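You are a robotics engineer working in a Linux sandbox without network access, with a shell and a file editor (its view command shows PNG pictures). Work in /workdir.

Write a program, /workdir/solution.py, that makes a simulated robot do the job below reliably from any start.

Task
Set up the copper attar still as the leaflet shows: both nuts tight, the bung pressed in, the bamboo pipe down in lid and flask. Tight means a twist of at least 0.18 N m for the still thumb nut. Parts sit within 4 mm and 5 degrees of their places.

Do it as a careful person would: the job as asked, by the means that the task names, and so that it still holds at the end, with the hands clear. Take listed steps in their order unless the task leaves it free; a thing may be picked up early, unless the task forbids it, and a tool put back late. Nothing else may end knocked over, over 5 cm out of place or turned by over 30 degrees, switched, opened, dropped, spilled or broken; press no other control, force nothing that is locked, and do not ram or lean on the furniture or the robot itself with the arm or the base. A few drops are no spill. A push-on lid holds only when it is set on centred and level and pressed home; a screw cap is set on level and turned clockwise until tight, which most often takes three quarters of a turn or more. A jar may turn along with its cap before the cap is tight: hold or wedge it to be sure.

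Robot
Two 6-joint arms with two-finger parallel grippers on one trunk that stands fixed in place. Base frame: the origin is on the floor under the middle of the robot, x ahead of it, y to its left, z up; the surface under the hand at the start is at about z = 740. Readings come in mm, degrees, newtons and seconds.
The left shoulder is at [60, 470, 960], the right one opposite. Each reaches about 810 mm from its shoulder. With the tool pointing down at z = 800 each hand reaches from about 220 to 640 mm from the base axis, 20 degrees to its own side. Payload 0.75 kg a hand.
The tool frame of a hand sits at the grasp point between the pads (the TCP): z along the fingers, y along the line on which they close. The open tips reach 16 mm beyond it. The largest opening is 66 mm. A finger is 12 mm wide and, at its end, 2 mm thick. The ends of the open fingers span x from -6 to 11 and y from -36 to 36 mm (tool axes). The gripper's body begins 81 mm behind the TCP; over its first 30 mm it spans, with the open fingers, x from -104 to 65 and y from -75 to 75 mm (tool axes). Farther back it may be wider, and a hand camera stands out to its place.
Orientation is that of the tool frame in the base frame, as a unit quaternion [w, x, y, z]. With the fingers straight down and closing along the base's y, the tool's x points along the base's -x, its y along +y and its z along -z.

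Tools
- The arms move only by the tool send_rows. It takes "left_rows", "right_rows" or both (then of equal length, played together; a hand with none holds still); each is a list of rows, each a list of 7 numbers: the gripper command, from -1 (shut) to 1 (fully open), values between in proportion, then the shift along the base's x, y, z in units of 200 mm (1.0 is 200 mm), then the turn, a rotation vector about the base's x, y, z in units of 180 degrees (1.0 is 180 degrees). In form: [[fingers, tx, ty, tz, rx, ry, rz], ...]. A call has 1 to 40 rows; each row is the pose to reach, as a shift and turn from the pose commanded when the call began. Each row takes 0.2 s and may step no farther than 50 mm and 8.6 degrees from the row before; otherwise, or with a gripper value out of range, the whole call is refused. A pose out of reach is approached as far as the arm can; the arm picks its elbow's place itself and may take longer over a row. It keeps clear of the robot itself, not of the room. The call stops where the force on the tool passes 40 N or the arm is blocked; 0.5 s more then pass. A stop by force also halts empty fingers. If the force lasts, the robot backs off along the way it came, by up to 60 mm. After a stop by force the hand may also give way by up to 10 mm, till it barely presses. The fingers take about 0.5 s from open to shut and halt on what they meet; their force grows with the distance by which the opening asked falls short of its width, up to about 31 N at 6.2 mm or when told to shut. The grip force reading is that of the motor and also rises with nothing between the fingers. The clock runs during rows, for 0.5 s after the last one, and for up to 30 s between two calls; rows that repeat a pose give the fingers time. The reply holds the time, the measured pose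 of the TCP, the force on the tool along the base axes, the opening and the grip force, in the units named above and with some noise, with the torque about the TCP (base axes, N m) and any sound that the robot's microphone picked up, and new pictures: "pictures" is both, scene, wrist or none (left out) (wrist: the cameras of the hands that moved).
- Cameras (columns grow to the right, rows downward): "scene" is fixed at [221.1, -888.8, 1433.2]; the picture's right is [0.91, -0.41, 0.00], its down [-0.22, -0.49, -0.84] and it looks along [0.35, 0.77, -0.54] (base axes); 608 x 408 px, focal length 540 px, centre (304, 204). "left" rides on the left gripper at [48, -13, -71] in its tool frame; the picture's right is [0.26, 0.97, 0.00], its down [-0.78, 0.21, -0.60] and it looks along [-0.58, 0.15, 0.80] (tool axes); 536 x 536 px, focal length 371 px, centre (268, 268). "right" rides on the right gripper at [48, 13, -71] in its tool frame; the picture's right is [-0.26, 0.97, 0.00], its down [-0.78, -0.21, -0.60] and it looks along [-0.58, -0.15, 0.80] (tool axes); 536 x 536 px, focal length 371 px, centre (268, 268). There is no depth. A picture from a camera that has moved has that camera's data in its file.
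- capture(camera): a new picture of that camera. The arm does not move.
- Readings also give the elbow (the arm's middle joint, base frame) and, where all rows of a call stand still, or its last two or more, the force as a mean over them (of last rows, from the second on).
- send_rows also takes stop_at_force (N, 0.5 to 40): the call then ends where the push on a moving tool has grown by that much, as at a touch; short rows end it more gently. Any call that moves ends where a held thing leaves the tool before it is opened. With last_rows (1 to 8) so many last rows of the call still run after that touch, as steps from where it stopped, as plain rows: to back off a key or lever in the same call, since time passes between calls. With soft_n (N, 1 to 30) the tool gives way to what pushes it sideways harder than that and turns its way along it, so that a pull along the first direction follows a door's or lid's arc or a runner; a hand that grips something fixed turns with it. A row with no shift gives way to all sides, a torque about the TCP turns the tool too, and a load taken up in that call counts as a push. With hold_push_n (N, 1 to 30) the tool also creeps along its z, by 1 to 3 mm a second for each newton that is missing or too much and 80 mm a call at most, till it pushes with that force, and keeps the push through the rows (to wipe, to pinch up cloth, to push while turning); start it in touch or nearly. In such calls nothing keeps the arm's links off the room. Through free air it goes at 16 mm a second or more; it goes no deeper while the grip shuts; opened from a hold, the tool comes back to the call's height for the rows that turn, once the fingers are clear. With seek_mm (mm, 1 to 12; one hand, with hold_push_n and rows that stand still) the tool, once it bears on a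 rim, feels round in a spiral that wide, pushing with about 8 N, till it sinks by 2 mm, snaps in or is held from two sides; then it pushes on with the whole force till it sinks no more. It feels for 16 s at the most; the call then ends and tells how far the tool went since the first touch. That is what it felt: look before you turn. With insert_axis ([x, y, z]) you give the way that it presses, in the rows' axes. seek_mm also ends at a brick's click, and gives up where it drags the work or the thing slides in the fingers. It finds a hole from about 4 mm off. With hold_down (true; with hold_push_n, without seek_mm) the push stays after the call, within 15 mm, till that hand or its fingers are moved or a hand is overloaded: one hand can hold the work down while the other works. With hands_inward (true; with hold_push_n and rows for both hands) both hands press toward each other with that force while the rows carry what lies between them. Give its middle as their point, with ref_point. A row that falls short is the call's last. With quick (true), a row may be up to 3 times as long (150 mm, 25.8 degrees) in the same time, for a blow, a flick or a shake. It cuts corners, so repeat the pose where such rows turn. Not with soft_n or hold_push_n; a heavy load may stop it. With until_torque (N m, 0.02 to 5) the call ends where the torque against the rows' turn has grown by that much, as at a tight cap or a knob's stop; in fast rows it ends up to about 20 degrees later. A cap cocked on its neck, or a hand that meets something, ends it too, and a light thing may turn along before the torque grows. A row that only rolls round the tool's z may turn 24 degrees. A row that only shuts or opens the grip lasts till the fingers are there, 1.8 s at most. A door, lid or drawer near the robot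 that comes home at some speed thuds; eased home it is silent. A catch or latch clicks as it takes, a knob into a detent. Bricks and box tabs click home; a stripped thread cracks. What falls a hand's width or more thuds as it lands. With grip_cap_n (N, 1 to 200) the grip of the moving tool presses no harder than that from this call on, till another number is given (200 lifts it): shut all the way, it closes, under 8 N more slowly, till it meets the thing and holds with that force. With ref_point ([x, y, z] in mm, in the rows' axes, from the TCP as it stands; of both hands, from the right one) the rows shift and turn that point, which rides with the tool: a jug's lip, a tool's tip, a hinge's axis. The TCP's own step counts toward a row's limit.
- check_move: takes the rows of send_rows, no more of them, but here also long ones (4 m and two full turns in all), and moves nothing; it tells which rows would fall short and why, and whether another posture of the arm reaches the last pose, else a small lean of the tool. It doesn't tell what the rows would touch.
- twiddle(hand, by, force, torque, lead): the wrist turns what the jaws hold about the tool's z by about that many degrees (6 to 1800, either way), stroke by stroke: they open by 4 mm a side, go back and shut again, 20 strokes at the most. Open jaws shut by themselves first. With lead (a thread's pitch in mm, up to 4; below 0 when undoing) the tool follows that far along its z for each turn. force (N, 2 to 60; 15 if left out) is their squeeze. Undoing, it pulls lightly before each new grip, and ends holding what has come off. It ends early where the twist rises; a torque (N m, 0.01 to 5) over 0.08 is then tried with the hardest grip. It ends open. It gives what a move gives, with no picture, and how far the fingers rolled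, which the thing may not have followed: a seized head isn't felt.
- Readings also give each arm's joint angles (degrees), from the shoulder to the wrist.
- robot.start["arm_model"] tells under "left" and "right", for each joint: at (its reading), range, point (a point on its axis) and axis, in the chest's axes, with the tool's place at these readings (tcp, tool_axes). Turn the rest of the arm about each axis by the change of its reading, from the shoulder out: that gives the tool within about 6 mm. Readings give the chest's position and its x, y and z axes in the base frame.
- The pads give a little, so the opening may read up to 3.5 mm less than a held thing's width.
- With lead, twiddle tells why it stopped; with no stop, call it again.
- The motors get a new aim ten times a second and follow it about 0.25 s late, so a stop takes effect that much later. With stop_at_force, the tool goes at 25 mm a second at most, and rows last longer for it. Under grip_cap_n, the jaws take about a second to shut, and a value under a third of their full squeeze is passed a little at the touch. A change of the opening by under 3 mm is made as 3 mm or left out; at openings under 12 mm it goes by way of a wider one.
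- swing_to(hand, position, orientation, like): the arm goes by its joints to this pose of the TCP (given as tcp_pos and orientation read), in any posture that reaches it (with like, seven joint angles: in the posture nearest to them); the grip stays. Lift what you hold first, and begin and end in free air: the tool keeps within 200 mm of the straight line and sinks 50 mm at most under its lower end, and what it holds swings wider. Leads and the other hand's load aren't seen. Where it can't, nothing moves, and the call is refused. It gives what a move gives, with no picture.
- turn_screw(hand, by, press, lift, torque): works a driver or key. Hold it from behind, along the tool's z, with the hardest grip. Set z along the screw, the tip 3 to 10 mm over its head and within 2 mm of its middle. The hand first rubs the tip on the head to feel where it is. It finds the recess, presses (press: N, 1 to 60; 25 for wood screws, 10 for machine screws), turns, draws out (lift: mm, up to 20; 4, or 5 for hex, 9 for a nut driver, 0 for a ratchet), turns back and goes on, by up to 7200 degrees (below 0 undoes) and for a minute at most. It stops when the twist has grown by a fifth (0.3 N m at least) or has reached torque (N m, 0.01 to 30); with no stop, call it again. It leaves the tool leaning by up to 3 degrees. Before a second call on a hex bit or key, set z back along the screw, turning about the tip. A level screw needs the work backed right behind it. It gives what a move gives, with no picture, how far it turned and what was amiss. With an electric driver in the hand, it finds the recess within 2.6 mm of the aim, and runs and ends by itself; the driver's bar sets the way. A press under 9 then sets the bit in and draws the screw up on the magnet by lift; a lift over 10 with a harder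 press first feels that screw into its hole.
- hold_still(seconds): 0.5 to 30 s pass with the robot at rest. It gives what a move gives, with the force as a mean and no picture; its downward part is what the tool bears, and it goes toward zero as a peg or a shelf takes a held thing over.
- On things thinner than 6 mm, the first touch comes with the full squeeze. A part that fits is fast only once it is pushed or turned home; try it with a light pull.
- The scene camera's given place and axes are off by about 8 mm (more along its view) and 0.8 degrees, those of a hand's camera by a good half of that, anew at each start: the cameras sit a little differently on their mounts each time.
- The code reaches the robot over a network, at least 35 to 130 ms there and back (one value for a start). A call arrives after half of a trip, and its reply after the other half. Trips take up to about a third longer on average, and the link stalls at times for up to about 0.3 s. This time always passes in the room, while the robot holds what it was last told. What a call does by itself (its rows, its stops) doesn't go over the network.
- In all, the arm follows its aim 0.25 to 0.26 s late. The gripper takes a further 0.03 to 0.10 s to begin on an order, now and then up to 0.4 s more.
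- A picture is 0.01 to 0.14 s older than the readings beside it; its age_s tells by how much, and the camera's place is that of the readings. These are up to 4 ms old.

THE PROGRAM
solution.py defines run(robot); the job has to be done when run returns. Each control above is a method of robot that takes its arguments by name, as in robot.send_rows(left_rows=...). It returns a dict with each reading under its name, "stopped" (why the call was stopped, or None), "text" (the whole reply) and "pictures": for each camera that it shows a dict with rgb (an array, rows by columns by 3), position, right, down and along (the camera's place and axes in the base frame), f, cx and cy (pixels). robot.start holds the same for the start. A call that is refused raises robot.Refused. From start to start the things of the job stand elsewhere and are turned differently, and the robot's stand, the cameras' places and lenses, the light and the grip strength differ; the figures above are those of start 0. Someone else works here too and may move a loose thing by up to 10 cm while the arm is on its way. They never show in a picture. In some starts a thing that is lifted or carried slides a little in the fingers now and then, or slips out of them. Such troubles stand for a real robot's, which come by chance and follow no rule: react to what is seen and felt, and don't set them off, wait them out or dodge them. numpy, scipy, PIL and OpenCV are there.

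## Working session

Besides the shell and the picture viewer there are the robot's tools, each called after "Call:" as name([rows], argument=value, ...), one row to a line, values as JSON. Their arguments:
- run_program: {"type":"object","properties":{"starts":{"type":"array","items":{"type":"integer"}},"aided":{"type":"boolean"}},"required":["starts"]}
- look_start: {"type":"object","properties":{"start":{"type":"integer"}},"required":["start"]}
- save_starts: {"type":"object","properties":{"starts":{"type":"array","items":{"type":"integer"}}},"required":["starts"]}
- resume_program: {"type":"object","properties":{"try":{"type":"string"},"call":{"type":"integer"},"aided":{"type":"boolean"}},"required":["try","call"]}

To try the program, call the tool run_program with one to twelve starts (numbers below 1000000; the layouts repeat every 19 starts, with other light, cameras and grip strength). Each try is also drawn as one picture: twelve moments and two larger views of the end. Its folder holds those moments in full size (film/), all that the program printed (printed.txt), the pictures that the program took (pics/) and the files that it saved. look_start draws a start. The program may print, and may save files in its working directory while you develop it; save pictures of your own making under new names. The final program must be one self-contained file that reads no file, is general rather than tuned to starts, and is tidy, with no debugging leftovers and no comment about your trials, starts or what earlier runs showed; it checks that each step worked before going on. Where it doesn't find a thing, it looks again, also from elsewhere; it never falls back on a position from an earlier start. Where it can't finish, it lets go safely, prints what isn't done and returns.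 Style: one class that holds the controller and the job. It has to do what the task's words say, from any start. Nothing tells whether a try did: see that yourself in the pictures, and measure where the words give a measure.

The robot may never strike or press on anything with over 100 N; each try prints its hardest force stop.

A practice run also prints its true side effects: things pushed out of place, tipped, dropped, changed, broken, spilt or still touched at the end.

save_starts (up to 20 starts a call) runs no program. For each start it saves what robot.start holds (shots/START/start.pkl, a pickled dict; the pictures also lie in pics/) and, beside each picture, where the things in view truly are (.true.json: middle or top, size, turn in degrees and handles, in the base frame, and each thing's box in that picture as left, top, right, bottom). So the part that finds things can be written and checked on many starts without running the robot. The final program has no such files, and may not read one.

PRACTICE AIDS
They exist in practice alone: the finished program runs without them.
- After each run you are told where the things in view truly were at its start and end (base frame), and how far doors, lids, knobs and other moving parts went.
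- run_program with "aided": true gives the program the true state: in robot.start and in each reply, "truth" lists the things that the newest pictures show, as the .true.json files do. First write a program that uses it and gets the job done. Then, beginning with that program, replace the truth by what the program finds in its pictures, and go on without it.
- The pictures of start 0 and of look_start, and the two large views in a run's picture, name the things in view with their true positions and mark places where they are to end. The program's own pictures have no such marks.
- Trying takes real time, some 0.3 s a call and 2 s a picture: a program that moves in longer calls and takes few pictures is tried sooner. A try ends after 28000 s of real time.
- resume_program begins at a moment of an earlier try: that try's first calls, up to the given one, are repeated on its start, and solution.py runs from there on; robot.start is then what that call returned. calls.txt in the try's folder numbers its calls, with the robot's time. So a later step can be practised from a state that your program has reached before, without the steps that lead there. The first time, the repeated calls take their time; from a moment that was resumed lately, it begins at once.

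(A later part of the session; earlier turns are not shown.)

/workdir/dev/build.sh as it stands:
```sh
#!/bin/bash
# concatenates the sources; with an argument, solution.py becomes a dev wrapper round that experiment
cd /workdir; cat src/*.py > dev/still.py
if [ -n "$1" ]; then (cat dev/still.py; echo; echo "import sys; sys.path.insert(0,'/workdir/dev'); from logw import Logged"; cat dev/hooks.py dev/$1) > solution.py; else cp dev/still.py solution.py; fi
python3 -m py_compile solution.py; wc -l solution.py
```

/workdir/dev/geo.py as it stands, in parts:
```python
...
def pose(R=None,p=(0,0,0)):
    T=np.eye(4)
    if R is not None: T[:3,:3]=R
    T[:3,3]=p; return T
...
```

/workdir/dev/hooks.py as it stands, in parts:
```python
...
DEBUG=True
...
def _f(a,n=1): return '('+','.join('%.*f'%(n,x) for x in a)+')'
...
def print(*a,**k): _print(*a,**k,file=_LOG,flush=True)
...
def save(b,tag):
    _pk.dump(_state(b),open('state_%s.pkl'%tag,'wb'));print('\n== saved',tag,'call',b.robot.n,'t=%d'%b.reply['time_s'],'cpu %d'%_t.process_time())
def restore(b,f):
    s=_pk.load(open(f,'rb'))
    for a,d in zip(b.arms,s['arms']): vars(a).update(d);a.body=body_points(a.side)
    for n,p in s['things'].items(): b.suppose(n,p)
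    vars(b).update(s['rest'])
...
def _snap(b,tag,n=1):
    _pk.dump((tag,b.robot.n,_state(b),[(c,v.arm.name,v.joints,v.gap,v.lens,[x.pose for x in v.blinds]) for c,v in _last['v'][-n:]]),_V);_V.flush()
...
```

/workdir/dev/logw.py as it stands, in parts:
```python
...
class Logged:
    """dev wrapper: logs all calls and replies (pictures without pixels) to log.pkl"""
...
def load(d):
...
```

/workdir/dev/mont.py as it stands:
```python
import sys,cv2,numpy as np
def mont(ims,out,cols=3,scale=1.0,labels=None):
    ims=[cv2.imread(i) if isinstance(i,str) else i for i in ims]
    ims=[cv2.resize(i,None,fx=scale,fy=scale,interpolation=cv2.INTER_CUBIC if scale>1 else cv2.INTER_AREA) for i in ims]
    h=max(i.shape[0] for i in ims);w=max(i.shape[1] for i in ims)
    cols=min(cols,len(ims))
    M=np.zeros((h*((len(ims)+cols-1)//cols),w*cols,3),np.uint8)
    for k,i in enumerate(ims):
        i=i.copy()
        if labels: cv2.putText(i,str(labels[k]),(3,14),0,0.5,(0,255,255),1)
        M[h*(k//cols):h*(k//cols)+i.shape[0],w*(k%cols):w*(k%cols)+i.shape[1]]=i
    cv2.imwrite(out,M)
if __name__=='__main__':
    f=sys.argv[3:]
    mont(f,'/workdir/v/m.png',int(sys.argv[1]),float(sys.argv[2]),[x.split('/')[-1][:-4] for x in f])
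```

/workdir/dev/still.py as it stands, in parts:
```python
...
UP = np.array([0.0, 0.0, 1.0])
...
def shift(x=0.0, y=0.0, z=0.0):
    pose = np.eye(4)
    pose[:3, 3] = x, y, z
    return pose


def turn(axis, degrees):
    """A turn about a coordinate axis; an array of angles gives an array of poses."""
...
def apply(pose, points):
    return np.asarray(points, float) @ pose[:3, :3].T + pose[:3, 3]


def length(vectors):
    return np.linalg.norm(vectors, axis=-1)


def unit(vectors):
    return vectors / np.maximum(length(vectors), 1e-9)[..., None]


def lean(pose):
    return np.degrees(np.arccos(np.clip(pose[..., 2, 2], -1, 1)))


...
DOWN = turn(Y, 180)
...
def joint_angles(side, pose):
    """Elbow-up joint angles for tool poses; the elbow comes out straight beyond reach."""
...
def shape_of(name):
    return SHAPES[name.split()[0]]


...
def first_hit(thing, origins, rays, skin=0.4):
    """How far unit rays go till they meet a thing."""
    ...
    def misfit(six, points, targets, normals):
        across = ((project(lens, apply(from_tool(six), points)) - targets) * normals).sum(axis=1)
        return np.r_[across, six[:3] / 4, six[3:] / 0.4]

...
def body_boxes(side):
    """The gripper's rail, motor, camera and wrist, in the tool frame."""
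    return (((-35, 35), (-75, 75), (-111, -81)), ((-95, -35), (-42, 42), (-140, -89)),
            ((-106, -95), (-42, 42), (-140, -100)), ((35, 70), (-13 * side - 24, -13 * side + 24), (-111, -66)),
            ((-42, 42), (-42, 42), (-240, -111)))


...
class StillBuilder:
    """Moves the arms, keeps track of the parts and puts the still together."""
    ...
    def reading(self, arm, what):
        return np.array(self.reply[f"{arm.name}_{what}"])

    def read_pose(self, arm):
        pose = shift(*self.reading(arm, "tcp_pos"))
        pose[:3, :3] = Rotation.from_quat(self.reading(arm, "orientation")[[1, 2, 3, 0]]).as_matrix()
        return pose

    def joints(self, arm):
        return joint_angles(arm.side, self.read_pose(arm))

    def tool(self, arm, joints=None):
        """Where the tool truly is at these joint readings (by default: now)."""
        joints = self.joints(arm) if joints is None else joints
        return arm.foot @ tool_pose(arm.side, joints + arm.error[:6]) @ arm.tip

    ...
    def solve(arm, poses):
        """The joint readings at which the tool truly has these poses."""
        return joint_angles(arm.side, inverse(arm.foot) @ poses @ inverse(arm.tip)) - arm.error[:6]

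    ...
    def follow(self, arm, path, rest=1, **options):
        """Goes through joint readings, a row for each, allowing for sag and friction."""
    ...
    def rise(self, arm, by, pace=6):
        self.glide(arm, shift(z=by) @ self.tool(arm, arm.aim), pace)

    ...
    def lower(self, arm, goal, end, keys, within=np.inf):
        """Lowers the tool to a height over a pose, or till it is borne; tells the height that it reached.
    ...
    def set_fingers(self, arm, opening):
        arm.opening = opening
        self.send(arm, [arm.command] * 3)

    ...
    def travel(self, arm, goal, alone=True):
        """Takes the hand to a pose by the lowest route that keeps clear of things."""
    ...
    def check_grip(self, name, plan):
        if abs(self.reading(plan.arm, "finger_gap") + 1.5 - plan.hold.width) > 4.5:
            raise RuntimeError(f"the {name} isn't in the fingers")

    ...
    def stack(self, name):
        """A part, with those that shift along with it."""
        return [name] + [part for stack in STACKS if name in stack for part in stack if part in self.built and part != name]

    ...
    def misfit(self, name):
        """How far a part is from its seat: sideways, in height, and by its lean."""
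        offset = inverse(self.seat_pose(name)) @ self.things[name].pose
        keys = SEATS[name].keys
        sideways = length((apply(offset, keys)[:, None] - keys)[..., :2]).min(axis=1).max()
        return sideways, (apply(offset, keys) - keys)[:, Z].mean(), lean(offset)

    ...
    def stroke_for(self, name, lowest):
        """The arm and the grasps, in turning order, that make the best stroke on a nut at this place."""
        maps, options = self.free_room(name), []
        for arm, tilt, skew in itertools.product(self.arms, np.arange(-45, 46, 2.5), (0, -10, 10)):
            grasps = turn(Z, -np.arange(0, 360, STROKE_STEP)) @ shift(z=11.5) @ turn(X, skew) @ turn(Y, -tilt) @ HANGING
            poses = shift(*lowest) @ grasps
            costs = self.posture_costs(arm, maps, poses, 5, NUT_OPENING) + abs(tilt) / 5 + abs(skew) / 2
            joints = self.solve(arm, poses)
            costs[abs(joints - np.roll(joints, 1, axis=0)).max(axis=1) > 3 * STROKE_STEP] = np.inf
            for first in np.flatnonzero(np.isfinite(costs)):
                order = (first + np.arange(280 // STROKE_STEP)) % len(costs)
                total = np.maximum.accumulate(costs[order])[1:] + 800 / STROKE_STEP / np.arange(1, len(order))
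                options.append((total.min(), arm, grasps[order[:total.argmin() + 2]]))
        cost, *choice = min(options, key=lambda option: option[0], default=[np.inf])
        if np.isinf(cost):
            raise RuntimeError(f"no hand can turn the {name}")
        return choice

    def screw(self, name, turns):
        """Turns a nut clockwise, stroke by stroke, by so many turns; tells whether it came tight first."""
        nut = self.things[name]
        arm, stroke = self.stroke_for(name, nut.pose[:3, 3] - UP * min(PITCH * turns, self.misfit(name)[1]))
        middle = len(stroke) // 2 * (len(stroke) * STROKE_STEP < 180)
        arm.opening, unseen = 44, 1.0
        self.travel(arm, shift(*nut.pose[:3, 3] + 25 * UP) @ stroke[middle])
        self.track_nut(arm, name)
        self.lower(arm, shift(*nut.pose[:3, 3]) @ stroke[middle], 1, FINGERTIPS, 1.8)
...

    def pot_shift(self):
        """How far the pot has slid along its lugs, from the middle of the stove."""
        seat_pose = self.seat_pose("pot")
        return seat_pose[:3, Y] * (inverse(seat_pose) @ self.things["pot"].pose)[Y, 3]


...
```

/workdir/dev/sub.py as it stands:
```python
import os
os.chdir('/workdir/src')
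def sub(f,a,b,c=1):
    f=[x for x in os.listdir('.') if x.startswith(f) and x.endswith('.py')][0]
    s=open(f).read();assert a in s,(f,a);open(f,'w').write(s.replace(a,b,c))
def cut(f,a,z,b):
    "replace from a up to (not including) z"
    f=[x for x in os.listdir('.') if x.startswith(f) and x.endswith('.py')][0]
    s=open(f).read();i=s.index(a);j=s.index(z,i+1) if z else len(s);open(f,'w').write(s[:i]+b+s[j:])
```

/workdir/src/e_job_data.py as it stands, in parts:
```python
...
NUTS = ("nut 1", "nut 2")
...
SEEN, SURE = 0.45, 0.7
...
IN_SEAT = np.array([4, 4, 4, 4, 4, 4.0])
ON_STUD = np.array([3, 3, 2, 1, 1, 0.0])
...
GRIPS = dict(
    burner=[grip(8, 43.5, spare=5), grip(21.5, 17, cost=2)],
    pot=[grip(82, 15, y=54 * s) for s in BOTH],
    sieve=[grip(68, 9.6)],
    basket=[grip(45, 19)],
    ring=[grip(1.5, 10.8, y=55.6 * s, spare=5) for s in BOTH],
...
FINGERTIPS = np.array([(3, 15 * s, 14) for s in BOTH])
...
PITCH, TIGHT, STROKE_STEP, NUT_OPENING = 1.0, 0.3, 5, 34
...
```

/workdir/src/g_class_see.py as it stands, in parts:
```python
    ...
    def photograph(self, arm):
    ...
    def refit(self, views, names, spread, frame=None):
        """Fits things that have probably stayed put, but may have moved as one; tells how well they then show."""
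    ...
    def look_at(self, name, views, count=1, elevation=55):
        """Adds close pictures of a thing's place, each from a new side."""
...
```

View /workdir/start0/pics/000_scene.png

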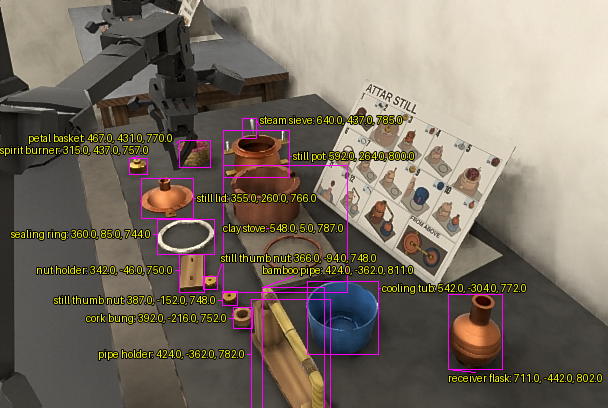

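```bash
cd /workdir/dev; cat n1.py; cat > e1.py <<'EOF'
from sub import *
sub('d_','(-13 * side - 24, -13 * side + 24), (-111, -66))','(-13 * side - 24, -13 * side + 24), (-111, -62))')
sub('h_','shift(z=11.5) @ turn(X, skew)','shift(z=10.5) @ turn(X, skew)')
cut('h_','    def screw(self','    def pot_shift','''    def twist(self, arm):
        """The torque against a clockwise turn of the tool, with the wrist's friction in it."""
        return -self.reading(arm, "torque") @ self.read_pose(arm)[:3, Z]

    def screw(self, name, turns):
        """Turns a nut clockwise, stroke by stroke, by so many turns; tells whether it came tight first."""
        nut = self.things[name]
        arm, stroke = self.stroke_for(name, nut.pose[:3, 3] - UP * min(PITCH * turns, self.misfit(name)[1]))
        middle = len(stroke) // 2 * (len(stroke) * STROKE_STEP < 180)
        arm.opening, unseen = 44, 1.0
        self.travel(arm, shift(*nut.pose[:3, 3] + 25 * UP) @ stroke[middle])
        self.track_nut(arm, name)
        self.lower(arm, shift(*nut.pose[:3, 3]) @ stroke[middle], 1, FINGERTIPS, 1.8)
        self.follow(arm, self.solve(arm, shift(*nut.pose[:3, 3]) @ stroke[middle::-1]))
        hard = 0
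        while turns > 0.02 and hard < 4:
            if unseen > 0.4:
                unseen = 0.0
                self.track_nut(arm, name)
            poses = shift(*nut.pose[:3, 3]) @ stroke[:1 + int(np.ceil(360 * turns / STROKE_STEP))]
            self.lower(arm, poses[0], 1, FINGERTIPS, 1.5)
            self.set_fingers(arm, 17)
            self.check_grip(name, Record(arm=arm, hold=GRIPS["nut"][0]))
            poses[:, Z, 3] -= PITCH * STROKE_STEP / 360 * np.arange(len(poses))
            path = self.solve(arm, poses)
            for first in range(1, len(path), 3):
                self.follow(arm, path[first:first + 3], rest=0)
                last = min(first + 2, len(path) - 1)
                DEBUG and print(" [%.2f %.1f]" % (self.twist(arm), (joint_angles(arm.side, arm.command) - self.joints(arm))[5]), end="")
                if self.twist(arm) > 0.3:
                    hard, unseen = hard + 1, 1
                    DEBUG and _snap(self, "hard", 1) if self.photograph(arm) else 0
                    break
            turned_by = last * STROKE_STEP / 360
            DEBUG and print(" end#%d" % self.robot.n, np.round(self.tool(arm)[:3, 3] - poses[last][:3, 3], 1), self.reading(arm, "torque"), self.reading(arm, "finger_gap"), self.reading(arm, "finger_force"), np.round(nut.pose[:3, 3], 1))
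            turns, unseen = turns - turned_by, unseen + turned_by
            arm.opening = NUT_OPENING + max(0, 10 - lean(stroke[0] @ DOWN) / 3)
            self.follow(arm, [arm.aim, *self.solve(arm, shift(*nut.pose[:3, 3]) @ stroke[last::-1])])
            DEBUG and print(" back %.2f" % self.twist(arm), end="")
        self.rise(arm, 40)
        return hard > 0

    def track_nut(self, arm, name):
        """Sees where a nut is now; pot and lid have slid along with it."""
        before = self.things[name].pose
        score = self.refit([self.photograph(arm)], [name], ON_STUD)
        moved = (self.things[name].pose - before)[:2, 3]
        if score < SEEN - 0.1 or length(moved) > 8:
            self.things[name].pose = before
            raise RuntimeError(f"the {name} isn't where it was")
        for part in (*self.stack(name)[1:], "lid"):
            self.things[part].pose = shift(*moved) @ self.things[part].pose

''')
EOF
python3 e1.py; cat > x_n3.py <<'EOF'
def _tr(b,arm,what='nut'):
    r=b.robot.capture(camera=arm.name);t=r['truth'];t=t['things'] if isinstance(t,dict) else t
    print('  truth',[(x['name'][-4:],_f(x['centre']),x.get('yaw'),x.get('tilt')) for x in t if (what in x['name'] or 'pot' in x['name']) and x['centre'][2]>800])
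def run(robot):
    b=StillBuilder(Logged(robot));restore(b,'/workdir/runs/027_start0/state_near.pkl')
    arm=b.arms[0]
    def look():
        V=b.look_at('lid',[],2,35)
        for n in ('lid','pot',*NUTS): b.refit(V,[n],IN_SEAT)
        _snap(b,'look',2)
        print([(n,_f(b.misfit(n))) for n in ('pot','lid',*NUTS)],b.pot_shift());_tr(b,arm)
    for n in ('nut 2','nut 1'):
        print(n,b.screw(n,5));_tr(b,arm)
        save(b,n)
    look()
    save(b,'end')
EOF
./build.sh x_n3.py; time OMP_NUM_THREADS=1 python3 n1.py
```

```text
from off import *
import json
def layout(s):
    out={}
    for c in ('scene','left','right'):
        for t in json.load(open(f'/workdir/shots/{s}/pics/000_{c}.true.json'))['things']:
            if t['name'] in NAMES: out[NAMES[t['name']],round(t['centre'][0]),round(t['centre'][1])]=t
    return [(k[0],t) for k,t in out.items()]
if __name__=='__main__':
  for s in range(19):
    b=StillBuilder(Record(start={}))
    t=[t for n,t in layout(s) if n=='stove'][0]
    b.suppose('stove',shift(*t['centre'][:2],740)@turn(Z,t['yaw']))
    for n in list(SEATS)[:8]: b.suppose(n,b.seat_pose(n))
    o=[];t0=time.time()
    for n in NUTS:
        a,st=b.stroke_for(n,b.things[n].pose[:3,3]);q=b.solve(a,shift(*b.things[n].pose[:3,3])@st)
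        o.append('%s %s tilt %.0f skew %.0f sweep %d j3 %.0f-%.0f j2 %.0f'%(b.things[n].pose[:2,3].round(),a.name,lean(st[0]@DOWN),np.degrees(st[0][2,1]),5*len(st)-5,q[:,2].min(),q[:,2].max(),np.ptp(q[:,1])))
    print(s,' | '.join(o),'%.1f'%(time.time()-t0))
1637 solution.py
0 [625.  86.] left tilt 35 skew 10 sweep 30 j3 37-51 j2 7 | [480.  94.] left tilt 1 skew 0 sweep 275 j3 40-40 j2 0 2.4
1 [626. 154.] left tilt 26 skew 0 sweep 70 j3 33-47 j2 8 | [480. 154.] left tilt 1 skew 0 sweep 275 j3 61-61 j2 0 2.1
2 [489.  28.] left tilt 18 skew 0 sweep 85 j3 36-49 j2 7 | [343.  28.] left tilt 1 skew 0 sweep 275 j3 61-61 j2 0 2.5
3 [603. 116.] left tilt 23 skew 0 sweep 50 j3 33-41 j2 4 | [457. 111.] left tilt 1 skew 0 sweep 275 j3 57-57 j2 0 1.9
4 [572. 130.] left tilt 18 skew 0 sweep 90 j3 35-50 j2 8 | [426. 132.] left tilt 1 skew 0 sweep 275 j3 72-72 j2 0 2.1
5 [648. 150.] left tilt 28 skew 10 sweep 30 j3 35-44 j2 5 | [503. 158.] left tilt 1 skew 0 sweep 275 j3 53-53 j2 0 1.5
6 [538.  85.] left tilt 18 skew 0 sweep 100 j3 32-51 j2 10 | [392.  85.] left tilt 1 skew 0 sweep 270 j3 68-68 j2 0 2.1
7 [575.  52.] left tilt 28 skew -10 sweep 45 j3 33-42 j2 5 | [429.  47.] left tilt 1 skew 0 sweep 275 j3 42-42 j2 0 1.7
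8 [588.  35.] left tilt 35 skew 10 sweep 30 j3 36-50 j2 7 | [442.  35.] left tilt 8 skew 0 sweep 135 j3 36-49 j2 7 1.5
9 [538.  85.] left tilt 18 skew 0 sweep 100 j3 32-51 j2 10 | [392.  85.] left tilt 1 skew 0 sweep 270 j3 68-68 j2 0 2.8
10 [615.  35.] left tilt 35 skew 10 sweep 15 j3 31-35 j2 2 | [469.  37.] left tilt 16 skew 0 sweep 115 j3 38-55 j2 9 1.6
11 [507.  24.] left tilt 21 skew 0 sweep 70 j3 35-46 j2 6 | [362.  32.] left tilt 1 skew 0 sweep 275 j3 58-58 j2 0 2.3
12 [542. -32.] right tilt 26 skew 0 sweep 65 j3 33-45 j2 7 | [397. -40.] right tilt 1 skew 0 sweep 275 j3 51-51 j2 0 1.9
13 [538.  85.] left tilt 18 skew 0 sweep 100 j3 32-51 j2 10 | [392.  85.] left tilt 1 skew 0 sweep 270 j3 68-68 j2 0 2.1
14 [583.  90.] left tilt 25 skew -10 sweep 70 j3 33-47 j2 8 | [438.  75.] left tilt 1 skew 0 sweep 275 j3 51-51 j2 0 1.7
15 [461. -84.] right tilt 1 skew 0 sweep 275 j3 45-45 j2 0 | [606. -71.] right tilt 33 skew -10 sweep 30 j3 37-50 j2 7 1.5
16 [545.  81.] left tilt 18 skew 0 sweep 80 j3 33-46 j2 7 | [399.  76.] left tilt 1 skew 0 sweep 275 j3 63-63 j2 0 2.0
17 [507. -24.] right tilt 21 skew 0 sweep 75 j3 32-46 j2 8 | [361. -26.] right tilt 1 skew 0 sweep 275 j3 56-56 j2 0 2.3
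18 [682. 134.] left tilt 40 skew 10 sweep 20 j3 32-45 j2 7 | [537. 142.] left tilt 8 skew 0 sweep 135 j3 36-49 j2 7 1.2
real	0m38.112s
user	0m37.745s
sys	0m0.252s
```

Call:
resume_program(try="027_start0", call=793, aided=true)

```text
start 0: the program crashed; ended at 1511 s after 11 calls; force stops 0; side effects: none; picture: runs/028_start0/film.png
truly, at the start (base frame, mm): clay stove middle [548.0, 5.0, 787.0], turned -93.0 degrees; spirit burner middle [315.0, 437.0, 757.0], turned -21.0 degrees; still pot middle [592.0, 264.0, 800.0], turned -90.0 degrees; steam sieve middle [640.0, 437.0, 785.0], turned 104.0 degrees; petal basket middle [467.0, 431.0, 770.0], turned -102.0 degrees; sealing ring middle [360.0, 85.0, 744.0], turned -90.0 degrees; still lid middle [355.0, 260.0, 766.0], turned -5.0 degrees; cooling tub middle [542.0, -304.0, 772.0], turned -97.0 degrees; receiver flask middle [711.0, -442.0, 802.0], turned -157.0 degrees; bamboo pipe middle [424.0, -362.0, 811.0], turned -87.0 degrees; still thumb nut middle [387.0, -152.0, 748.0], turned 92.0 degrees; still thumb nut middle [366.0, -94.0, 748.0], turned 32.0 degrees; cork bung middle [392.0, -216.0, 752.0], turned -98.0 degrees; nut holder middle [342.0, -46.0, 750.0], turned -105.0 degrees; pipe holder middle [424.0, -362.0, 782.0], turned -87.0 degrees
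truly, at the end (base frame, mm): clay stove middle [548.0, 5.0, 787.0], turned -93.0 degrees; still pot middle [556.0, 90.0, 855.0], turned -95.0 degrees; petal basket middle [559.0, 88.0, 850.0], turned 120.0 degrees; still lid middle [557.0, 89.0, 923.0], turned 85.0 degrees; cooling tub middle [542.0, -304.0, 772.0], turned -97.0 degrees; receiver flask middle [711.0, -442.0, 802.0], turned -157.0 degrees; bamboo pipe middle [424.0, -362.0, 811.0], turned -87.0 degrees; still thumb nut middle [629.0, 84.0, 911.0], turned 46.0 degrees; cork bung middle [392.0, -216.0, 752.0], turned -98.0 degrees; leaflet middle [816.0, -60.0, 873.0], turned -81.0 degrees; nut holder middle [342.0, -46.0, 750.0], turned -105.0 degrees; pipe holder middle [424.0, -362.0, 782.0], turned -87.0 degrees
Traceback (most recent call last):
  File "solution.py", line 1634, in run
    print(n,b.screw(n,5));_tr(b,arm)
            ~~~~~~~^^^^^
  File "solution.py", line 1534, in screw
    self.track_nut(arm, name)
    ~~~~~~~~~~~~~~^^^^^^^^^^^
  File "solution.py", line 1565, in track_nut
    raise RuntimeError(f"the {name} isn't where it was")
RuntimeError: the nut 2 isn't where it was
```

```bash
cd /workdir; cat runs/028_start0/dev.txt; echo; cut -c1-260 runs/027_start0/dev.txt | head -50; ls runs/028_start0/pics
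```

```text
  nut 2 [0.34, 0.88] 21.2/1.8!1 11.2/1.0 4.0/0.8 -2.3/1.0 1.3/1.3 |  nut 2 [-0.0, -0.03, -0.06]
  lid [0.94, 0.91]  pot [0.7, 0.77]  nut 1 [0.23, 0.91]  nut 2 [0.57, 0.83][('pot', '(3.9,3.2,0.9)'), ('lid', '(3.1,-2.2,1.0)'), ('nut 1', '(1.8,-1.0,3.4)'), ('nut 2', '(0.5,1.1,2.0)')] [-3.01097064  0.13149419  0.00186716]
  truth [(' pot', '(548.0,92.0,855.0)', -92.0, 0), (' nut', '(476.0,95.0,909.0)', 171.0, 0), (' nut', '(621.0,89.0,912.0)', 49.0, 0)]
  nut 2 [0.91, 0.9] 23.6/3.9!1 8.1/1.1 4.5/1.2 2.8/1.0 -3.0/0.6 -0.7/2.1 0.7/0.7 |  nut 2 [0.94, 0.92] 0.3/1.8 0.4/1.9 0.6/0.5 | end [0.3 1.8 2.6] 0.14 25.4 [619.7  96.4 904.5]
  nut 2 [0.41, 0.88] 0.2/2.5 0.3/1.2 | end [0.3 1.5 2.5] 0.14 25.1 [621.   94.4 904.5]
  nut 2 [0.81, 0.9] 0.6/1.1 | end [2.3 4.1 2.7] 0.15 24.8 [622.1  92.7 904.4]
 0.7/1.5 | end [2.  2.5 2.1] 0.14 24.5 [622.1  92.7 904.4]
 0.6/1.3 |stopped in row 11 (left hand): the held thing left the tool; the commanded pose is now the measured one [-0.03 -0.02 -0.01] 2.7222222222222214
True
  truth [(' pot', '(556.0,90.0,855.0)', -95.0, 0), (' nut', '(483.0,96.0,909.0)', 169.0, 0), (' nut', '(629.0,84.0,911.0)', 46.0, 0)]

== saved near call 50 t=1494 cpu 8
  nut 2 [0.37, 0.88] 21.6/2.3 10.5/0.5!1 4.6/0.3 -0.9/0.4 |  nut 2 [0.94, 0.91] 0.8/2.3 2.6/1.3 2.3/0.7 -4.8/1.1 3.0/0.4 3.3/1.1 0.6/0.3 | end [4.1 7.5 3. ] 0.12 24.5 [626.7  91.9 903.9]
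  nut 2 [0.81, 0.89] 0.5/1.6!1 -0.0/0.5 | end [4.2 7.7 2.9] 0.13 24.5 [625.9  90.7 903.7]
  nut 2 [0.91, 0.88] -0.3/0.8 | end [4.  7.6 2.2] 0.11 24.5 [625.6  90.6 903.5]
  nut 2 [0.91, 0.87] 1.0/1.0 | end [3.4 5.5 3.1] 0.18 24.5 [625.4  90.5 903.3]
  nut 2 [0.93, 0.9] -0.7/1.0 | end [3.7 6.2 1.8] 0.14 24.8 [625.3  90.5 903.2]
  nut 2 [0.94, 0.9] -0.9/1.0 | end [3.  6.4 1.3] 0.16 24.8 [625.2  90.3 903.1]
  nut 2 [0.92, 0.91] -0.9/1.6 -0.2/1.7 -3.0/1.4 0.4/1.9 0.8/0.6 | end [3.7 6.1 2.9] 0.11 24.5 [625.1  90.4 903. ]
  nut 2 [0.94, 0.91] 1.4/1.2 | end [3.6 5.8 3.9] 0.15 24.5 [624.9  90.5 902.8]
  nut 2 [0.86, 0.91] 4.2/1.0 0.8/1.2 | end [3.2 5.6 2.4] 0.14 24.8 [624.8  91.5 902.2]
  nut 2 [0.91, 0.91] 0.8/1.3!2 | end [3.9 5.9 3.4] 0.12 24.5 [624.9  91.  902.1]
  nut 2 [0.94, 0.91] 1.3/0.6!1 | end [3.1 4.4 3. ] 0.12 24.5 [624.9  90.8 902.1]
  nut 2 [0.92, 0.89] 0.4/0.8!1 | end [3.7 5.  3.1] 0.13 24.5 [624.8  90.7 902. ]
nut 2 False
  truth [(' pot', '(555.0,92.0,856.0)', -95.0, 4), (' nut', '(483.0,101.0,909.0)', 168.0, 4), (' nut', '(628.0,89.0,909.0)', 52.0, 4)]
  nut 1 [0.34, 0.87] 18.4/4.1 7.1/1.5 2.6/1.0 5.0/1.5 1.2/0.8 |  nut 1 [0.91, 0.87] 1.4/1.0 | end [1.9 1.4 2.4] 0.11 24.5 [482.  101.1 902.7]
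  nut 1 [0.94, 0.89] 0.6/1.7 -1.8/2.3 0.8/1.4 |stopped in row 13 (left hand): the torque grew by the amount asked; the commanded pose is now the measured one [-0.06 -0.06 -0.18] 1.2361111111111112
nut 1 True
  truth [(' pot', '(554.0,90.0,855.0)', -95.0, 0), (' nut', '(482.0,96.0,908.0)', -149.0, 0), (' nut', '(627.0,83.0,909.0)', 52.0, 0)]
  nut 2 [0.23, 0.89] 21.3/3.2 21.1/1.7 16.0/0.2 8.2/0.3 1.3/0.3 |  nut 2 [0.88, 0.87] -0.3/4.1 0.3/3.3 -0.6/1.4 | end [3.  7.1 1.8] 0.13 24.5 [623.9  90.8 902.1]
  nut 2 [0.88, 0.9] 1.1/2.4!1 1.2/0.8 | end [3.4 4.7 3.2] 0.15 24.5 [624.7  90.3 901.4]
  nut 2 [0.91, 0.9] 0.1/1.3!2 | end [3.  5.4 2.7] 0.14 24.5 [624.9  90.4 901.6]
  nut 2 [0.94, 0.91] 0.9/0.7 | end [3.7 6.1 2.9] 0.18 24.8 [624.7  90.3 901.4]
  nut 2 [0.94, 0.91] 1.4/1.6 1.8/0.7 | end [3.  4.2 3.8] 0.07 24.5 [624.4  90.3 901.1]
  nut 2 [0.93, 0.91] 0.3/1.4 | end [3.  4.6 2.3] 0.25 24.8 [624.5  90.4 901.2]
  nut 2 [0.91, 0.89] 0.3/0.9 |stopped in row 10 (left hand): the held thing left the tool; the commanded pose is now the measured one [ 0.12  0.08 -0.02] 0.9999999999999997
nut 2 True
  truth [(' pot', '(553.0,79.0,857.0)', -93.0, 26), (' nut', '(479.0,60.0,904.0)', -147.0, 26), (' nut', '(625.0,51.0,904.0)', 38.0, 26)]
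  nut 1 [0.08, 0.27, 0.78] -27.3/43.6!5 -10.4/34.1!6 -1.8/36.6 -19.2/32.4 -2.5/34.0 0.8/34.0 9.1/34.5!8 -3.9/32.8 3.7/35.0!12 2.6/32.8!18 -2.0/34.6!16 0.1/33.9!13 3.1/34.2!21 -1.3/33.7!11 1.2/34.9 10.9/33.4!19 -6.0/31.8!4 7.2/33.4!3 -1.9/32.6 0.4/33.7 -0.2/33.
857_left.json
857_left.png
861_left.json
861_left.png
868_left.json
868_left.png
```

```bash
cd /workdir; python3 -c "
import cv2,numpy as np
cv2.imwrite('v/m.png',np.hstack([cv2.imread(f'runs/028_start0/pics/{n}_left.png') for n in (861,868)]))"
```

```text
(no output)
```

View /workdir/v/m.png

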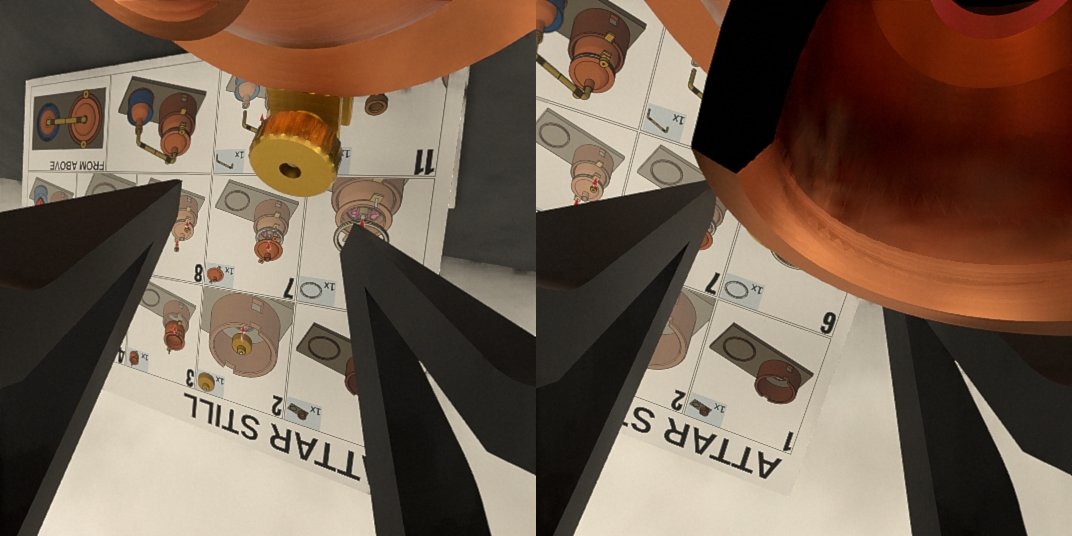

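```bash
cd /workdir/dev; cat > e1.py <<'EOF'
from sub import *
cut('h_','    def screw(self','    def track_nut','''    def clearest(self, arm, name, poses):
        """The first of the tool poses from which the lid hides least of a nut."""
        points = apply(self.things[name].pose, 1.3 * shape_of(name).points[::5])
        sights = ((pose @ arm.mount)[:3, 3] - points for pose in poses)
        return np.argmin([(first_hit(self.things["lid"], points, unit(sight)) < length(sight)).sum() for sight in sights])

    def screw(self, name, turns):
        """Turns a nut clockwise, stroke by stroke, by so many turns; tells whether it came tight first."""
        nut = self.things[name]
        arm, stroke = self.stroke_for(name, nut.pose[:3, 3] - UP * min(PITCH * turns, self.misfit(name)[1]))

        def poses():
            return shift(*nut.pose[:3, 3]) @ stroke

        last = watch = self.clearest(arm, name, poses())
        arm.opening, unseen = 44, 1.0
        self.travel(arm, shift(z=25) @ poses()[watch])
        self.track_nut(arm, name)
        self.lower(arm, poses()[watch], 1, FINGERTIPS, 1.8)
        hard = 0
        while turns > 0.02 and hard < 4:
            if unseen > 0.4:
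                self.follow(arm, self.solve(arm, poses()[steps_between(last, watch)]))
                self.track_nut(arm, name)
                last, unseen = watch, 0.0
            self.follow(arm, self.solve(arm, poses()[steps_between(last, 0)]))
            DEBUG and print(" back %.2f" % self.twist(arm), end="")
            self.lower(arm, poses()[0], 1, FINGERTIPS, 1.5)
            self.set_fingers(arm, 17)
            self.check_grip(name, Record(arm=arm, hold=GRIPS["nut"][0]))
            path = self.solve(arm, poses()[:1 + int(np.ceil(360 * turns / STROKE_STEP))])
            for first in range(1, len(path), 3):
                self.follow(arm, path[first:first + 3], rest=0)
                last = min(first + 2, len(path) - 1)
                DEBUG and print(" [%.2f %.1f]" % (self.twist(arm), (joint_angles(arm.side, arm.command) - self.joints(arm))[5]), end="")
                if self.twist(arm) > 0.3:
                    hard, unseen = hard + 1, 1
                    DEBUG and _snap(self, "hard", 1) if self.photograph(arm) else 0
                    break
            turned_by = last * STROKE_STEP / 360
            DEBUG and print(" end#%d" % self.robot.n, np.round(self.tool(arm)[:3, 3] - poses()[last][:3, 3], 1), self.reading(arm, "torque"), self.reading(arm, "finger_gap"), self.reading(arm, "finger_force"), np.round(nut.pose[:3, 3], 1))
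            turns, unseen = turns - turned_by, unseen + turned_by
            self.set_fingers(arm, NUT_OPENING + max(0, 10 - lean(stroke[0] @ DOWN) / 3))
        self.rise(arm, 40)
        return hard > 0

''')
sub('a_','def lean(pose)','''def steps_between(first, last):
    return np.linspace(first, last, abs(last - first) + 1).round().astype(int)


def lean(pose)''')
EOF
python3 e1.py; ./build.sh x_n3.py
```

```text
1649 solution.py
```

Call:
resume_program(try="027_start0", call=793, aided=true)

```text
start 0: the program crashed; ended at 1824 s after 235 calls; force stops 0; side effects: st nut2 is still touched; picture: runs/029_start0/film.png
truly, at the start (base frame, mm): clay stove middle [548.0, 5.0, 787.0], turned -93.0 degrees; spirit burner middle [315.0, 437.0, 757.0], turned -21.0 degrees; still pot middle [592.0, 264.0, 800.0], turned -90.0 degrees; steam sieve middle [640.0, 437.0, 785.0], turned 104.0 degrees; petal basket middle [467.0, 431.0, 770.0], turned -102.0 degrees; sealing ring middle [360.0, 85.0, 744.0], turned -90.0 degrees; still lid middle [355.0, 260.0, 766.0], turned -5.0 degrees; cooling tub middle [542.0, -304.0, 772.0], turned -97.0 degrees; receiver flask middle [711.0, -442.0, 802.0], turned -157.0 degrees; bamboo pipe middle [424.0, -362.0, 811.0], turned -87.0 degrees; still thumb nut middle [387.0, -152.0, 748.0], turned 92.0 degrees; still thumb nut middle [366.0, -94.0, 748.0], turned 32.0 degrees; cork bung middle [392.0, -216.0, 752.0], turned -98.0 degrees; nut holder middle [342.0, -46.0, 750.0], turned -105.0 degrees; pipe holder middle [424.0, -362.0, 782.0], turned -87.0 degrees
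truly, at the end (base frame, mm): clay stove middle [548.0, 5.0, 787.0], turned -93.0 degrees; still pot middle [556.0, 86.0, 856.0], turned -95.0 degrees; still lid middle [557.0, 78.0, 924.0], turned 85.0 degrees; cooling tub middle [542.0, -304.0, 772.0], turned -97.0 degrees; receiver flask middle [711.0, -442.0, 802.0], turned -157.0 degrees; bamboo pipe middle [424.0, -362.0, 811.0], turned -87.0 degrees; still thumb nut middle [628.0, 74.0, 908.0], turned -3.0 degrees; cork bung middle [392.0, -216.0, 752.0], turned -98.0 degrees; leaflet middle [816.0, -60.0, 873.0], turned -81.0 degrees; nut holder middle [342.0, -46.0, 750.0], turned -105.0 degrees; pipe holder middle [424.0, -362.0, 782.0], turned -87.0 degrees
Traceback (most recent call last):
  File "solution.py", line 1646, in run
    print(n,b.screw(n,5));_tr(b,arm)
            ~~~~~~~^^^^^
  File "solution.py", line 1556, in screw
    self.follow(arm, path[first:first + 3], rest=0)
    ~~~~~~~~~~~^^^^^^^^^^^^^^^^^^^^^^^^^^^^^^^^^^^^
  File "solution.py", line 820, in follow
    self.send(arm, commands + commands[-1:] * rest, **options)
    ~~~~~~~~~^^^^^^^^^^^^^^^^^^^^^^^^^^^^^^^^^^^^^^^^^^^^^^^^^
  File "solution.py", line 1612, in g
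    try: r=f(self,*a,**k)
           ~^^^^^^^^^^^^^
  File "solution.py", line 810, in send
    raise RuntimeError(f"the {arm.name} arm stopped: {reason}")
RuntimeError: the left arm stopped: stopped in row 3 (left hand): the held thing left the tool; the commanded pose is now the measured one
```

```bash
cd /workdir; cut -c1-420 runs/029_start0/dev.txt | (head -8; echo ...; tail -32)
```

```text
  nut 2 [0.33, 0.9] 21.3/2.6 8.3/0.5 6.4/1.0 -1.8/1.2 0.6/2.0 2.3/0.9 2.8/1.7 -2.8/0.8 -1.0/2.4 2.6/0.6 4.1/2.0 0.4/1.0 |  nut 2 [0.94, 0.91] back -0.00 0.2/1.5 1.4/1.3 | [0.00 0.4] [-0.04 0.6] [-0.10 0.3] [-0.10 0.4] end#26 [1.8 3.1 2.6] [ 0.22 -0.26  0.11] 24.8 29.2 [626.   92.5 904.1]
 back -0.06 1.0/1.1!1 | [0.01 0.7] [0.03 0.1] [0.02 0.2] [0.08 0.6] end#34 [0.6 1.  2.6] [0.1  0.03 0.11] 24.8 25.2 [626.   92.5 904.1]
 back -0.09 0.0/0.4 | [-0.01 0.6] [-0.03 0.2] [-0.08 -0.1] [-0.02 -0.2] end#42 [1.5 3.7 1.1] [ 0.15 -0.14  0.11] 25.4 26.8 [626.   92.5 904.1]
  nut 2 [0.92, 0.91] back -0.05 0.9/0.9!1 | [-0.11 0.4] [-0.00 0.4] [-0.17 -0.4] [0.00 -0.1] end#52 [1.1 3.  1.7] [ 0.19 -0.04  0.09] 24.8 30.2 [625.8  92.5 903.9]
 back -0.01 0.4/0.9 | [-0.02 0.6] [-0.04 0.4] [-0.08 -0.1] [-0.03 0.1] end#60 [0.6 2.3 0.9] [ 0.18 -0.19  0.14] 25.1 26.5 [625.8  92.5 903.9]
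 back -0.07 0.3/0.7 | [-0.05 0.1] [-0.06 0.6] [-0.08 -0.1] [-0.02 0.3] end#68 [1.1 2.2 1.7] [ 0.22 -0.09  0.11] 24.8 29.7 [625.8  92.5 903.9]
  nut 2 [0.9, 0.91] back -0.03 -0.0/0.4 | [-0.02 0.5] [-0.06 0.2] [-0.12 0.1] [-0.10 -0.3] end#78 [0.3 2.8 0.9] [ 0.21 -0.27  0.12] 25.1 25.6 [626.7  92.6 903. ]
 back -0.04 -0.1/0.5 | [-0.02 0.6] [-0.03 0.4] [-0.11 -0.5] [-0.06 0.2] end#86 [0.9 3.5 1.3] [ 0.18 -0.22  0.13] 25.4 26.2 [626.7  92.6 903. ]
...
```

```bash
cd /workdir; tail -18 runs/029_start0/dev.txt | cut -c1-300; cd dev; python3 -c "
from off import *
L=load('/workdir/runs/029_start0')
for e in L[-24:]:
    r=e[3]
    if e[1]=='send_rows': print(e[0],len(e[2]['left_rows']),r['left_wrist_force'],r['left_torque'],r['left_joint angles'],r['left_finger_gap'])
"
```

```text
 back -0.04 -0.1/0.5 | [-0.02 0.6] [-0.03 0.4] [-0.11 -0.5] [-0.06 0.2] end#86 [0.9 3.5 1.3] [ 0.18 -0.22  0.13] 25.4 26.2 [626.7  92.6 903. ]
 back -0.04 0.3/0.7 | [-0.04 0.5] [-0.10 0.6] [-0.09 -0.4] [-0.11 -0.4] end#94 [1.  4.2 1.1] [ 0.29 -0.24  0.12] 24.8 30.5 [626.7  92.6 903. ]
  nut 2 [0.8, 0.91] back -0.06 -0.1/0.9!1 | [-0.06 0.5] [-0.05 -0.1] [-0.13 -0.4] [-0.02 -0.3] end#104 [0.7 2.7 0.7] [ 0.11 -0.16  0.12] 25.4 26.4 [626.7  91.2 902.4]
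 back -0.05 -0.3/1.3!2 | [-0.07 0.4] [-0.05 0.2] [-0.09 -0.2] [-0.12 -0.4] end#112 [0.8 3.9 0.8] [ 0.28 -0.27  0.12] 25.4 25.1 [626.7  91.2 902.4]
 back -0.02 0.3/1.1!1 | [-0.01 0.3] [0.01 0.3] [-0.13 -0.1] [-0.11 -0.4] end#120 [1.7 3.2 1.1] [ 0.42 -0.08  0.06] 25.1 30.1 [626.7  91.2 902.4]
  nut 2 [0.93, 0.91] back -0.05 -0.0/0.9!1 | [-0.00 0.6] [-0.01 0.3] [-0.06 -0.1] [-0.04 -0.2] end#130 [0.7 2.7 1.1] [ 0.15 -0.19  0.12] 25.1 25.8 [626.5  91.1 902.3]
 back -0.06 -0.3/1.0!1 | [0.01 0.3] [-0.08 0.6] [-0.13 -0.2] [-0.07 -0.4] end#138 [0.7 4.2 0.6] [ 0.25 -0.2   0.12] 25.4 25.3 [626.5  91.1 902.3]
 back -0.04 0.2/1.4!1 | [-0.05 0.1] [-0.09 0.2] [-0.12 -0.4] [-0.11 -0.7] end#146 [0.7 4.6 1.1] [ 0.3  -0.24  0.12] 24.8 29.5 [626.5  91.1 902.3]
  nut 2 [0.93, 0.91] back -0.04 -0.1/1.2!1 | [-0.01 0.7] [-0.06 0.4] [-0.12 0.3] [-0.06 0.0] end#156 [0.9 2.9 1. ] [ 0.18 -0.18  0.1 ] 25.1 26.6 [626.1  91.1 902. ]
 back -0.07 0.2/1.8!3 0.5/0.8!1 | [-0.05 0.9] [-0.06 0.3] [-0.07 -0.1] [-0.01 -0.1] end#165 [1.5 2.7 1.2] [ 0.17 -0.11  0.11] 25.4 25.6 [626.1  91.1 902. ]
 back -0.05 0.8/1.1!1 | [-0.04 0.5] [0.02 0.5] [-0.04 0.0] [0.07 -0.2] end#173 [1.9 3.  1.1] [ 0.05 -0.11  0.17] 25.1 30.5 [626.1  91.1 902. ]
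  nut 2 [0.46, 0.9] back -0.05 -0.1/0.7!1 | [-0.06 0.7] [-0.13 0.1] [-0.13 -0.4] [-0.01 -0.4] end#183 [0.9 2.  1.1] [ 0.14 -0.2   0.16] 25.1 30.7 [626.9  93.3 901.4]
 back -0.03 0.3/1.3 | [-0.06 0.2] [-0.07 0.3] [-0.13 -0.3] [-0.06 -0.5] end#191 [1.7 3.3 1.8] [ 0.16 -0.27  0.15] 25.4 25.7 [626.9  93.3 901.4]
 back -0.07 0.6/1.2!1 | [-0.02 0.4] [-0.12 0.5] [-0.06 0.3] [-0.05 -0.2] end#199 [2.  2.5 1.7] [ 0.17 -0.22  0.14] 24.8 29.9 [626.9  93.3 901.4]
  nut 2 [0.58, 0.89] back -0.04 0.9/0.9!2 | [-0.05 0.6] [-0.07 0.4] [-0.10 -0.3] [-0.01 0.1] end#209 [0.6 1.4 1.4] [ 0.14 -0.2   0.16] 25.4 25.9 [627.3  91.4 900.7]
 back -0.04 0.8/1.6 0.9/1.5 | [0.00 0.8] [-0.04 0.3] [0.15 0.6] [0.24 0.5] end#218 [0.8 2.2 1.9] [ 0.11 -0.01  0.34] 25.1 30.8 [627.3  91.4 900.7]
 back -0.08 1.2/1.1 | [0.08 0.3] [0.17 0.7] [-0.05 0.1] [0.11 0.2] end#226 [-0.2  0.9  2.5] [ 0.24 -0.11  0.28] 24.8 30.4 [627.3  91.4 900.7]
  nut 2 [0.87, 0.8] back -0.07 1.6/0.9 | [-0.01 0.8] [0.23 0.9]
212 2 [-12.1, 10.8, -1.9] [-0.04, -0.03, -0.08] [38.1, 52.0, 0.0, 39.5, -15.2, 55.4, 45.3] 34.4
213 2 [-8.8, 7.0, -0.4] [-0.07, -0.02, -0.08] [38.1, 52.0, 0.0, 39.5, -15.3, 55.4, 45.5] 34.4
214 3 [5.9, -4.8, 5.4] [0.4, 0.22, -0.02] [38.3, 52.4, 0.0, 38.9, -16.0, 55.9, 45.7] 25.7
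215 3 [12.6, -9.3, 1.2] [0.33, 0.11, 0.17] [35.3, 49.5, 0.0, 44.3, -4.4, 50.5, 24.5] 25.7
216 3 [-17.0, 10.3, -1.5] [0.25, -0.16, 0.16] [32.0, 49.5, 0.0, 44.1, 8.7, 51.4, 1.1] 24.8
217 3 [-15.1, 7.7, 0.9] [0.26, -0.15, 0.37] [29.1, 54.8, 0.0, 34.0, 18.9, 60.5, -17.9] 25.1
218 1 [-14.4, 7.7, 0.4] [0.11, -0.01, 0.34] [28.3, 57.0, 0.0, 29.7, 21.4, 64.1, -22.9] 25.1
219 3 [-3.8, 2.7, 0.3] [-0.03, 0.1, -0.08] [28.2, 58.2, 0.0, 27.6, 21.7, 65.5, -23.8] 34.1
220 12 [-12.6, 10.3, -0.7] [-0.05, -0.04, -0.12] [38.3, 52.2, 0.0, 39.1, -15.3, 56.0, 45.5] 34.1
221 2 [-11.2, 10.8, -1.3] [-0.06, -0.04, -0.13] [38.3, 52.2, 0.0, 39.0, -15.3, 56.0, 45.5] 34.1
222 3 [3.6, -2.8, 2.7] [0.19, 0.15, -0.04] [38.3, 52.2, 0.0, 39.0, -15.5, 55.9, 45.7] 25.7
223 3 [11.2, -8.3, 1.1] [0.34, 0.18, 0.25] [35.2, 49.4, 0.0, 44.5, -3.8, 50.3, 24.0] 25.1
224 3 [-14.1, 8.2, -1.5] [0.13, -0.03, 0.29] [32.2, 49.7, 0.0, 43.8, 8.9, 51.5, 1.4] 25.4
225 3 [-16.2, 9.2, -0.7] [0.16, -0.15, 0.09] [29.2, 54.9, 0.0, 33.7, 19.2, 60.9, -18.5] 24.8
226 1 [-15.8, 7.5, 0.3] [0.24, -0.11, 0.28] [28.3, 57.4, 0.0, 29.0, 21.8, 64.6, -23.1] 24.8
227 3 [-14.9, 7.7, -0.3] [-0.04, -0.01, 0.08] [28.3, 57.7, 0.0, 28.8, 21.8, 64.8, -23.8] 33.8
228 8 [14.0, -8.0, -1.0] [-0.01, -0.05, -0.07] [34.3, 49.3, 0.0, 44.7, 0.6, 49.5, 16.5] 33.8
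230 6 [-9.0, 7.8, -1.4] [0.03, 0.06, -0.08] [38.4, 52.1, 0.0, 39.2, -15.7, 56.1, 45.7] 33.8
231 2 [-6.1, 5.1, -0.2] [0.09, 0.13, -0.05] [38.4, 52.1, 0.0, 39.2, -15.7, 55.9, 45.7] 33.8
232 3 [-0.6, 0.2, 4.2] [0.1, 0.14, -0.02] [38.4, 52.2, 0.0, 39.2, -15.8, 55.6, 45.9] 25.4
233 3 [8.1, -7.1, 2.6] [0.43, 0.25, 0.17] [35.4, 49.5, 0.0, 43.9, -4.2, 51.2, 24.5] 25.1
234 3 [-14.6, 8.0, -0.5] [0.04, -0.06, 0.34] [32.2, 49.6, 0.0, 44.0, 8.9, 51.2, 1.7] 25.1
235 3 [13.5, -7.5, 3.9] [0.07, 0.12, -0.02] [29.3, 54.4, 0.0, 34.0, 19.8, 59.8, -18.4] 17.7
```

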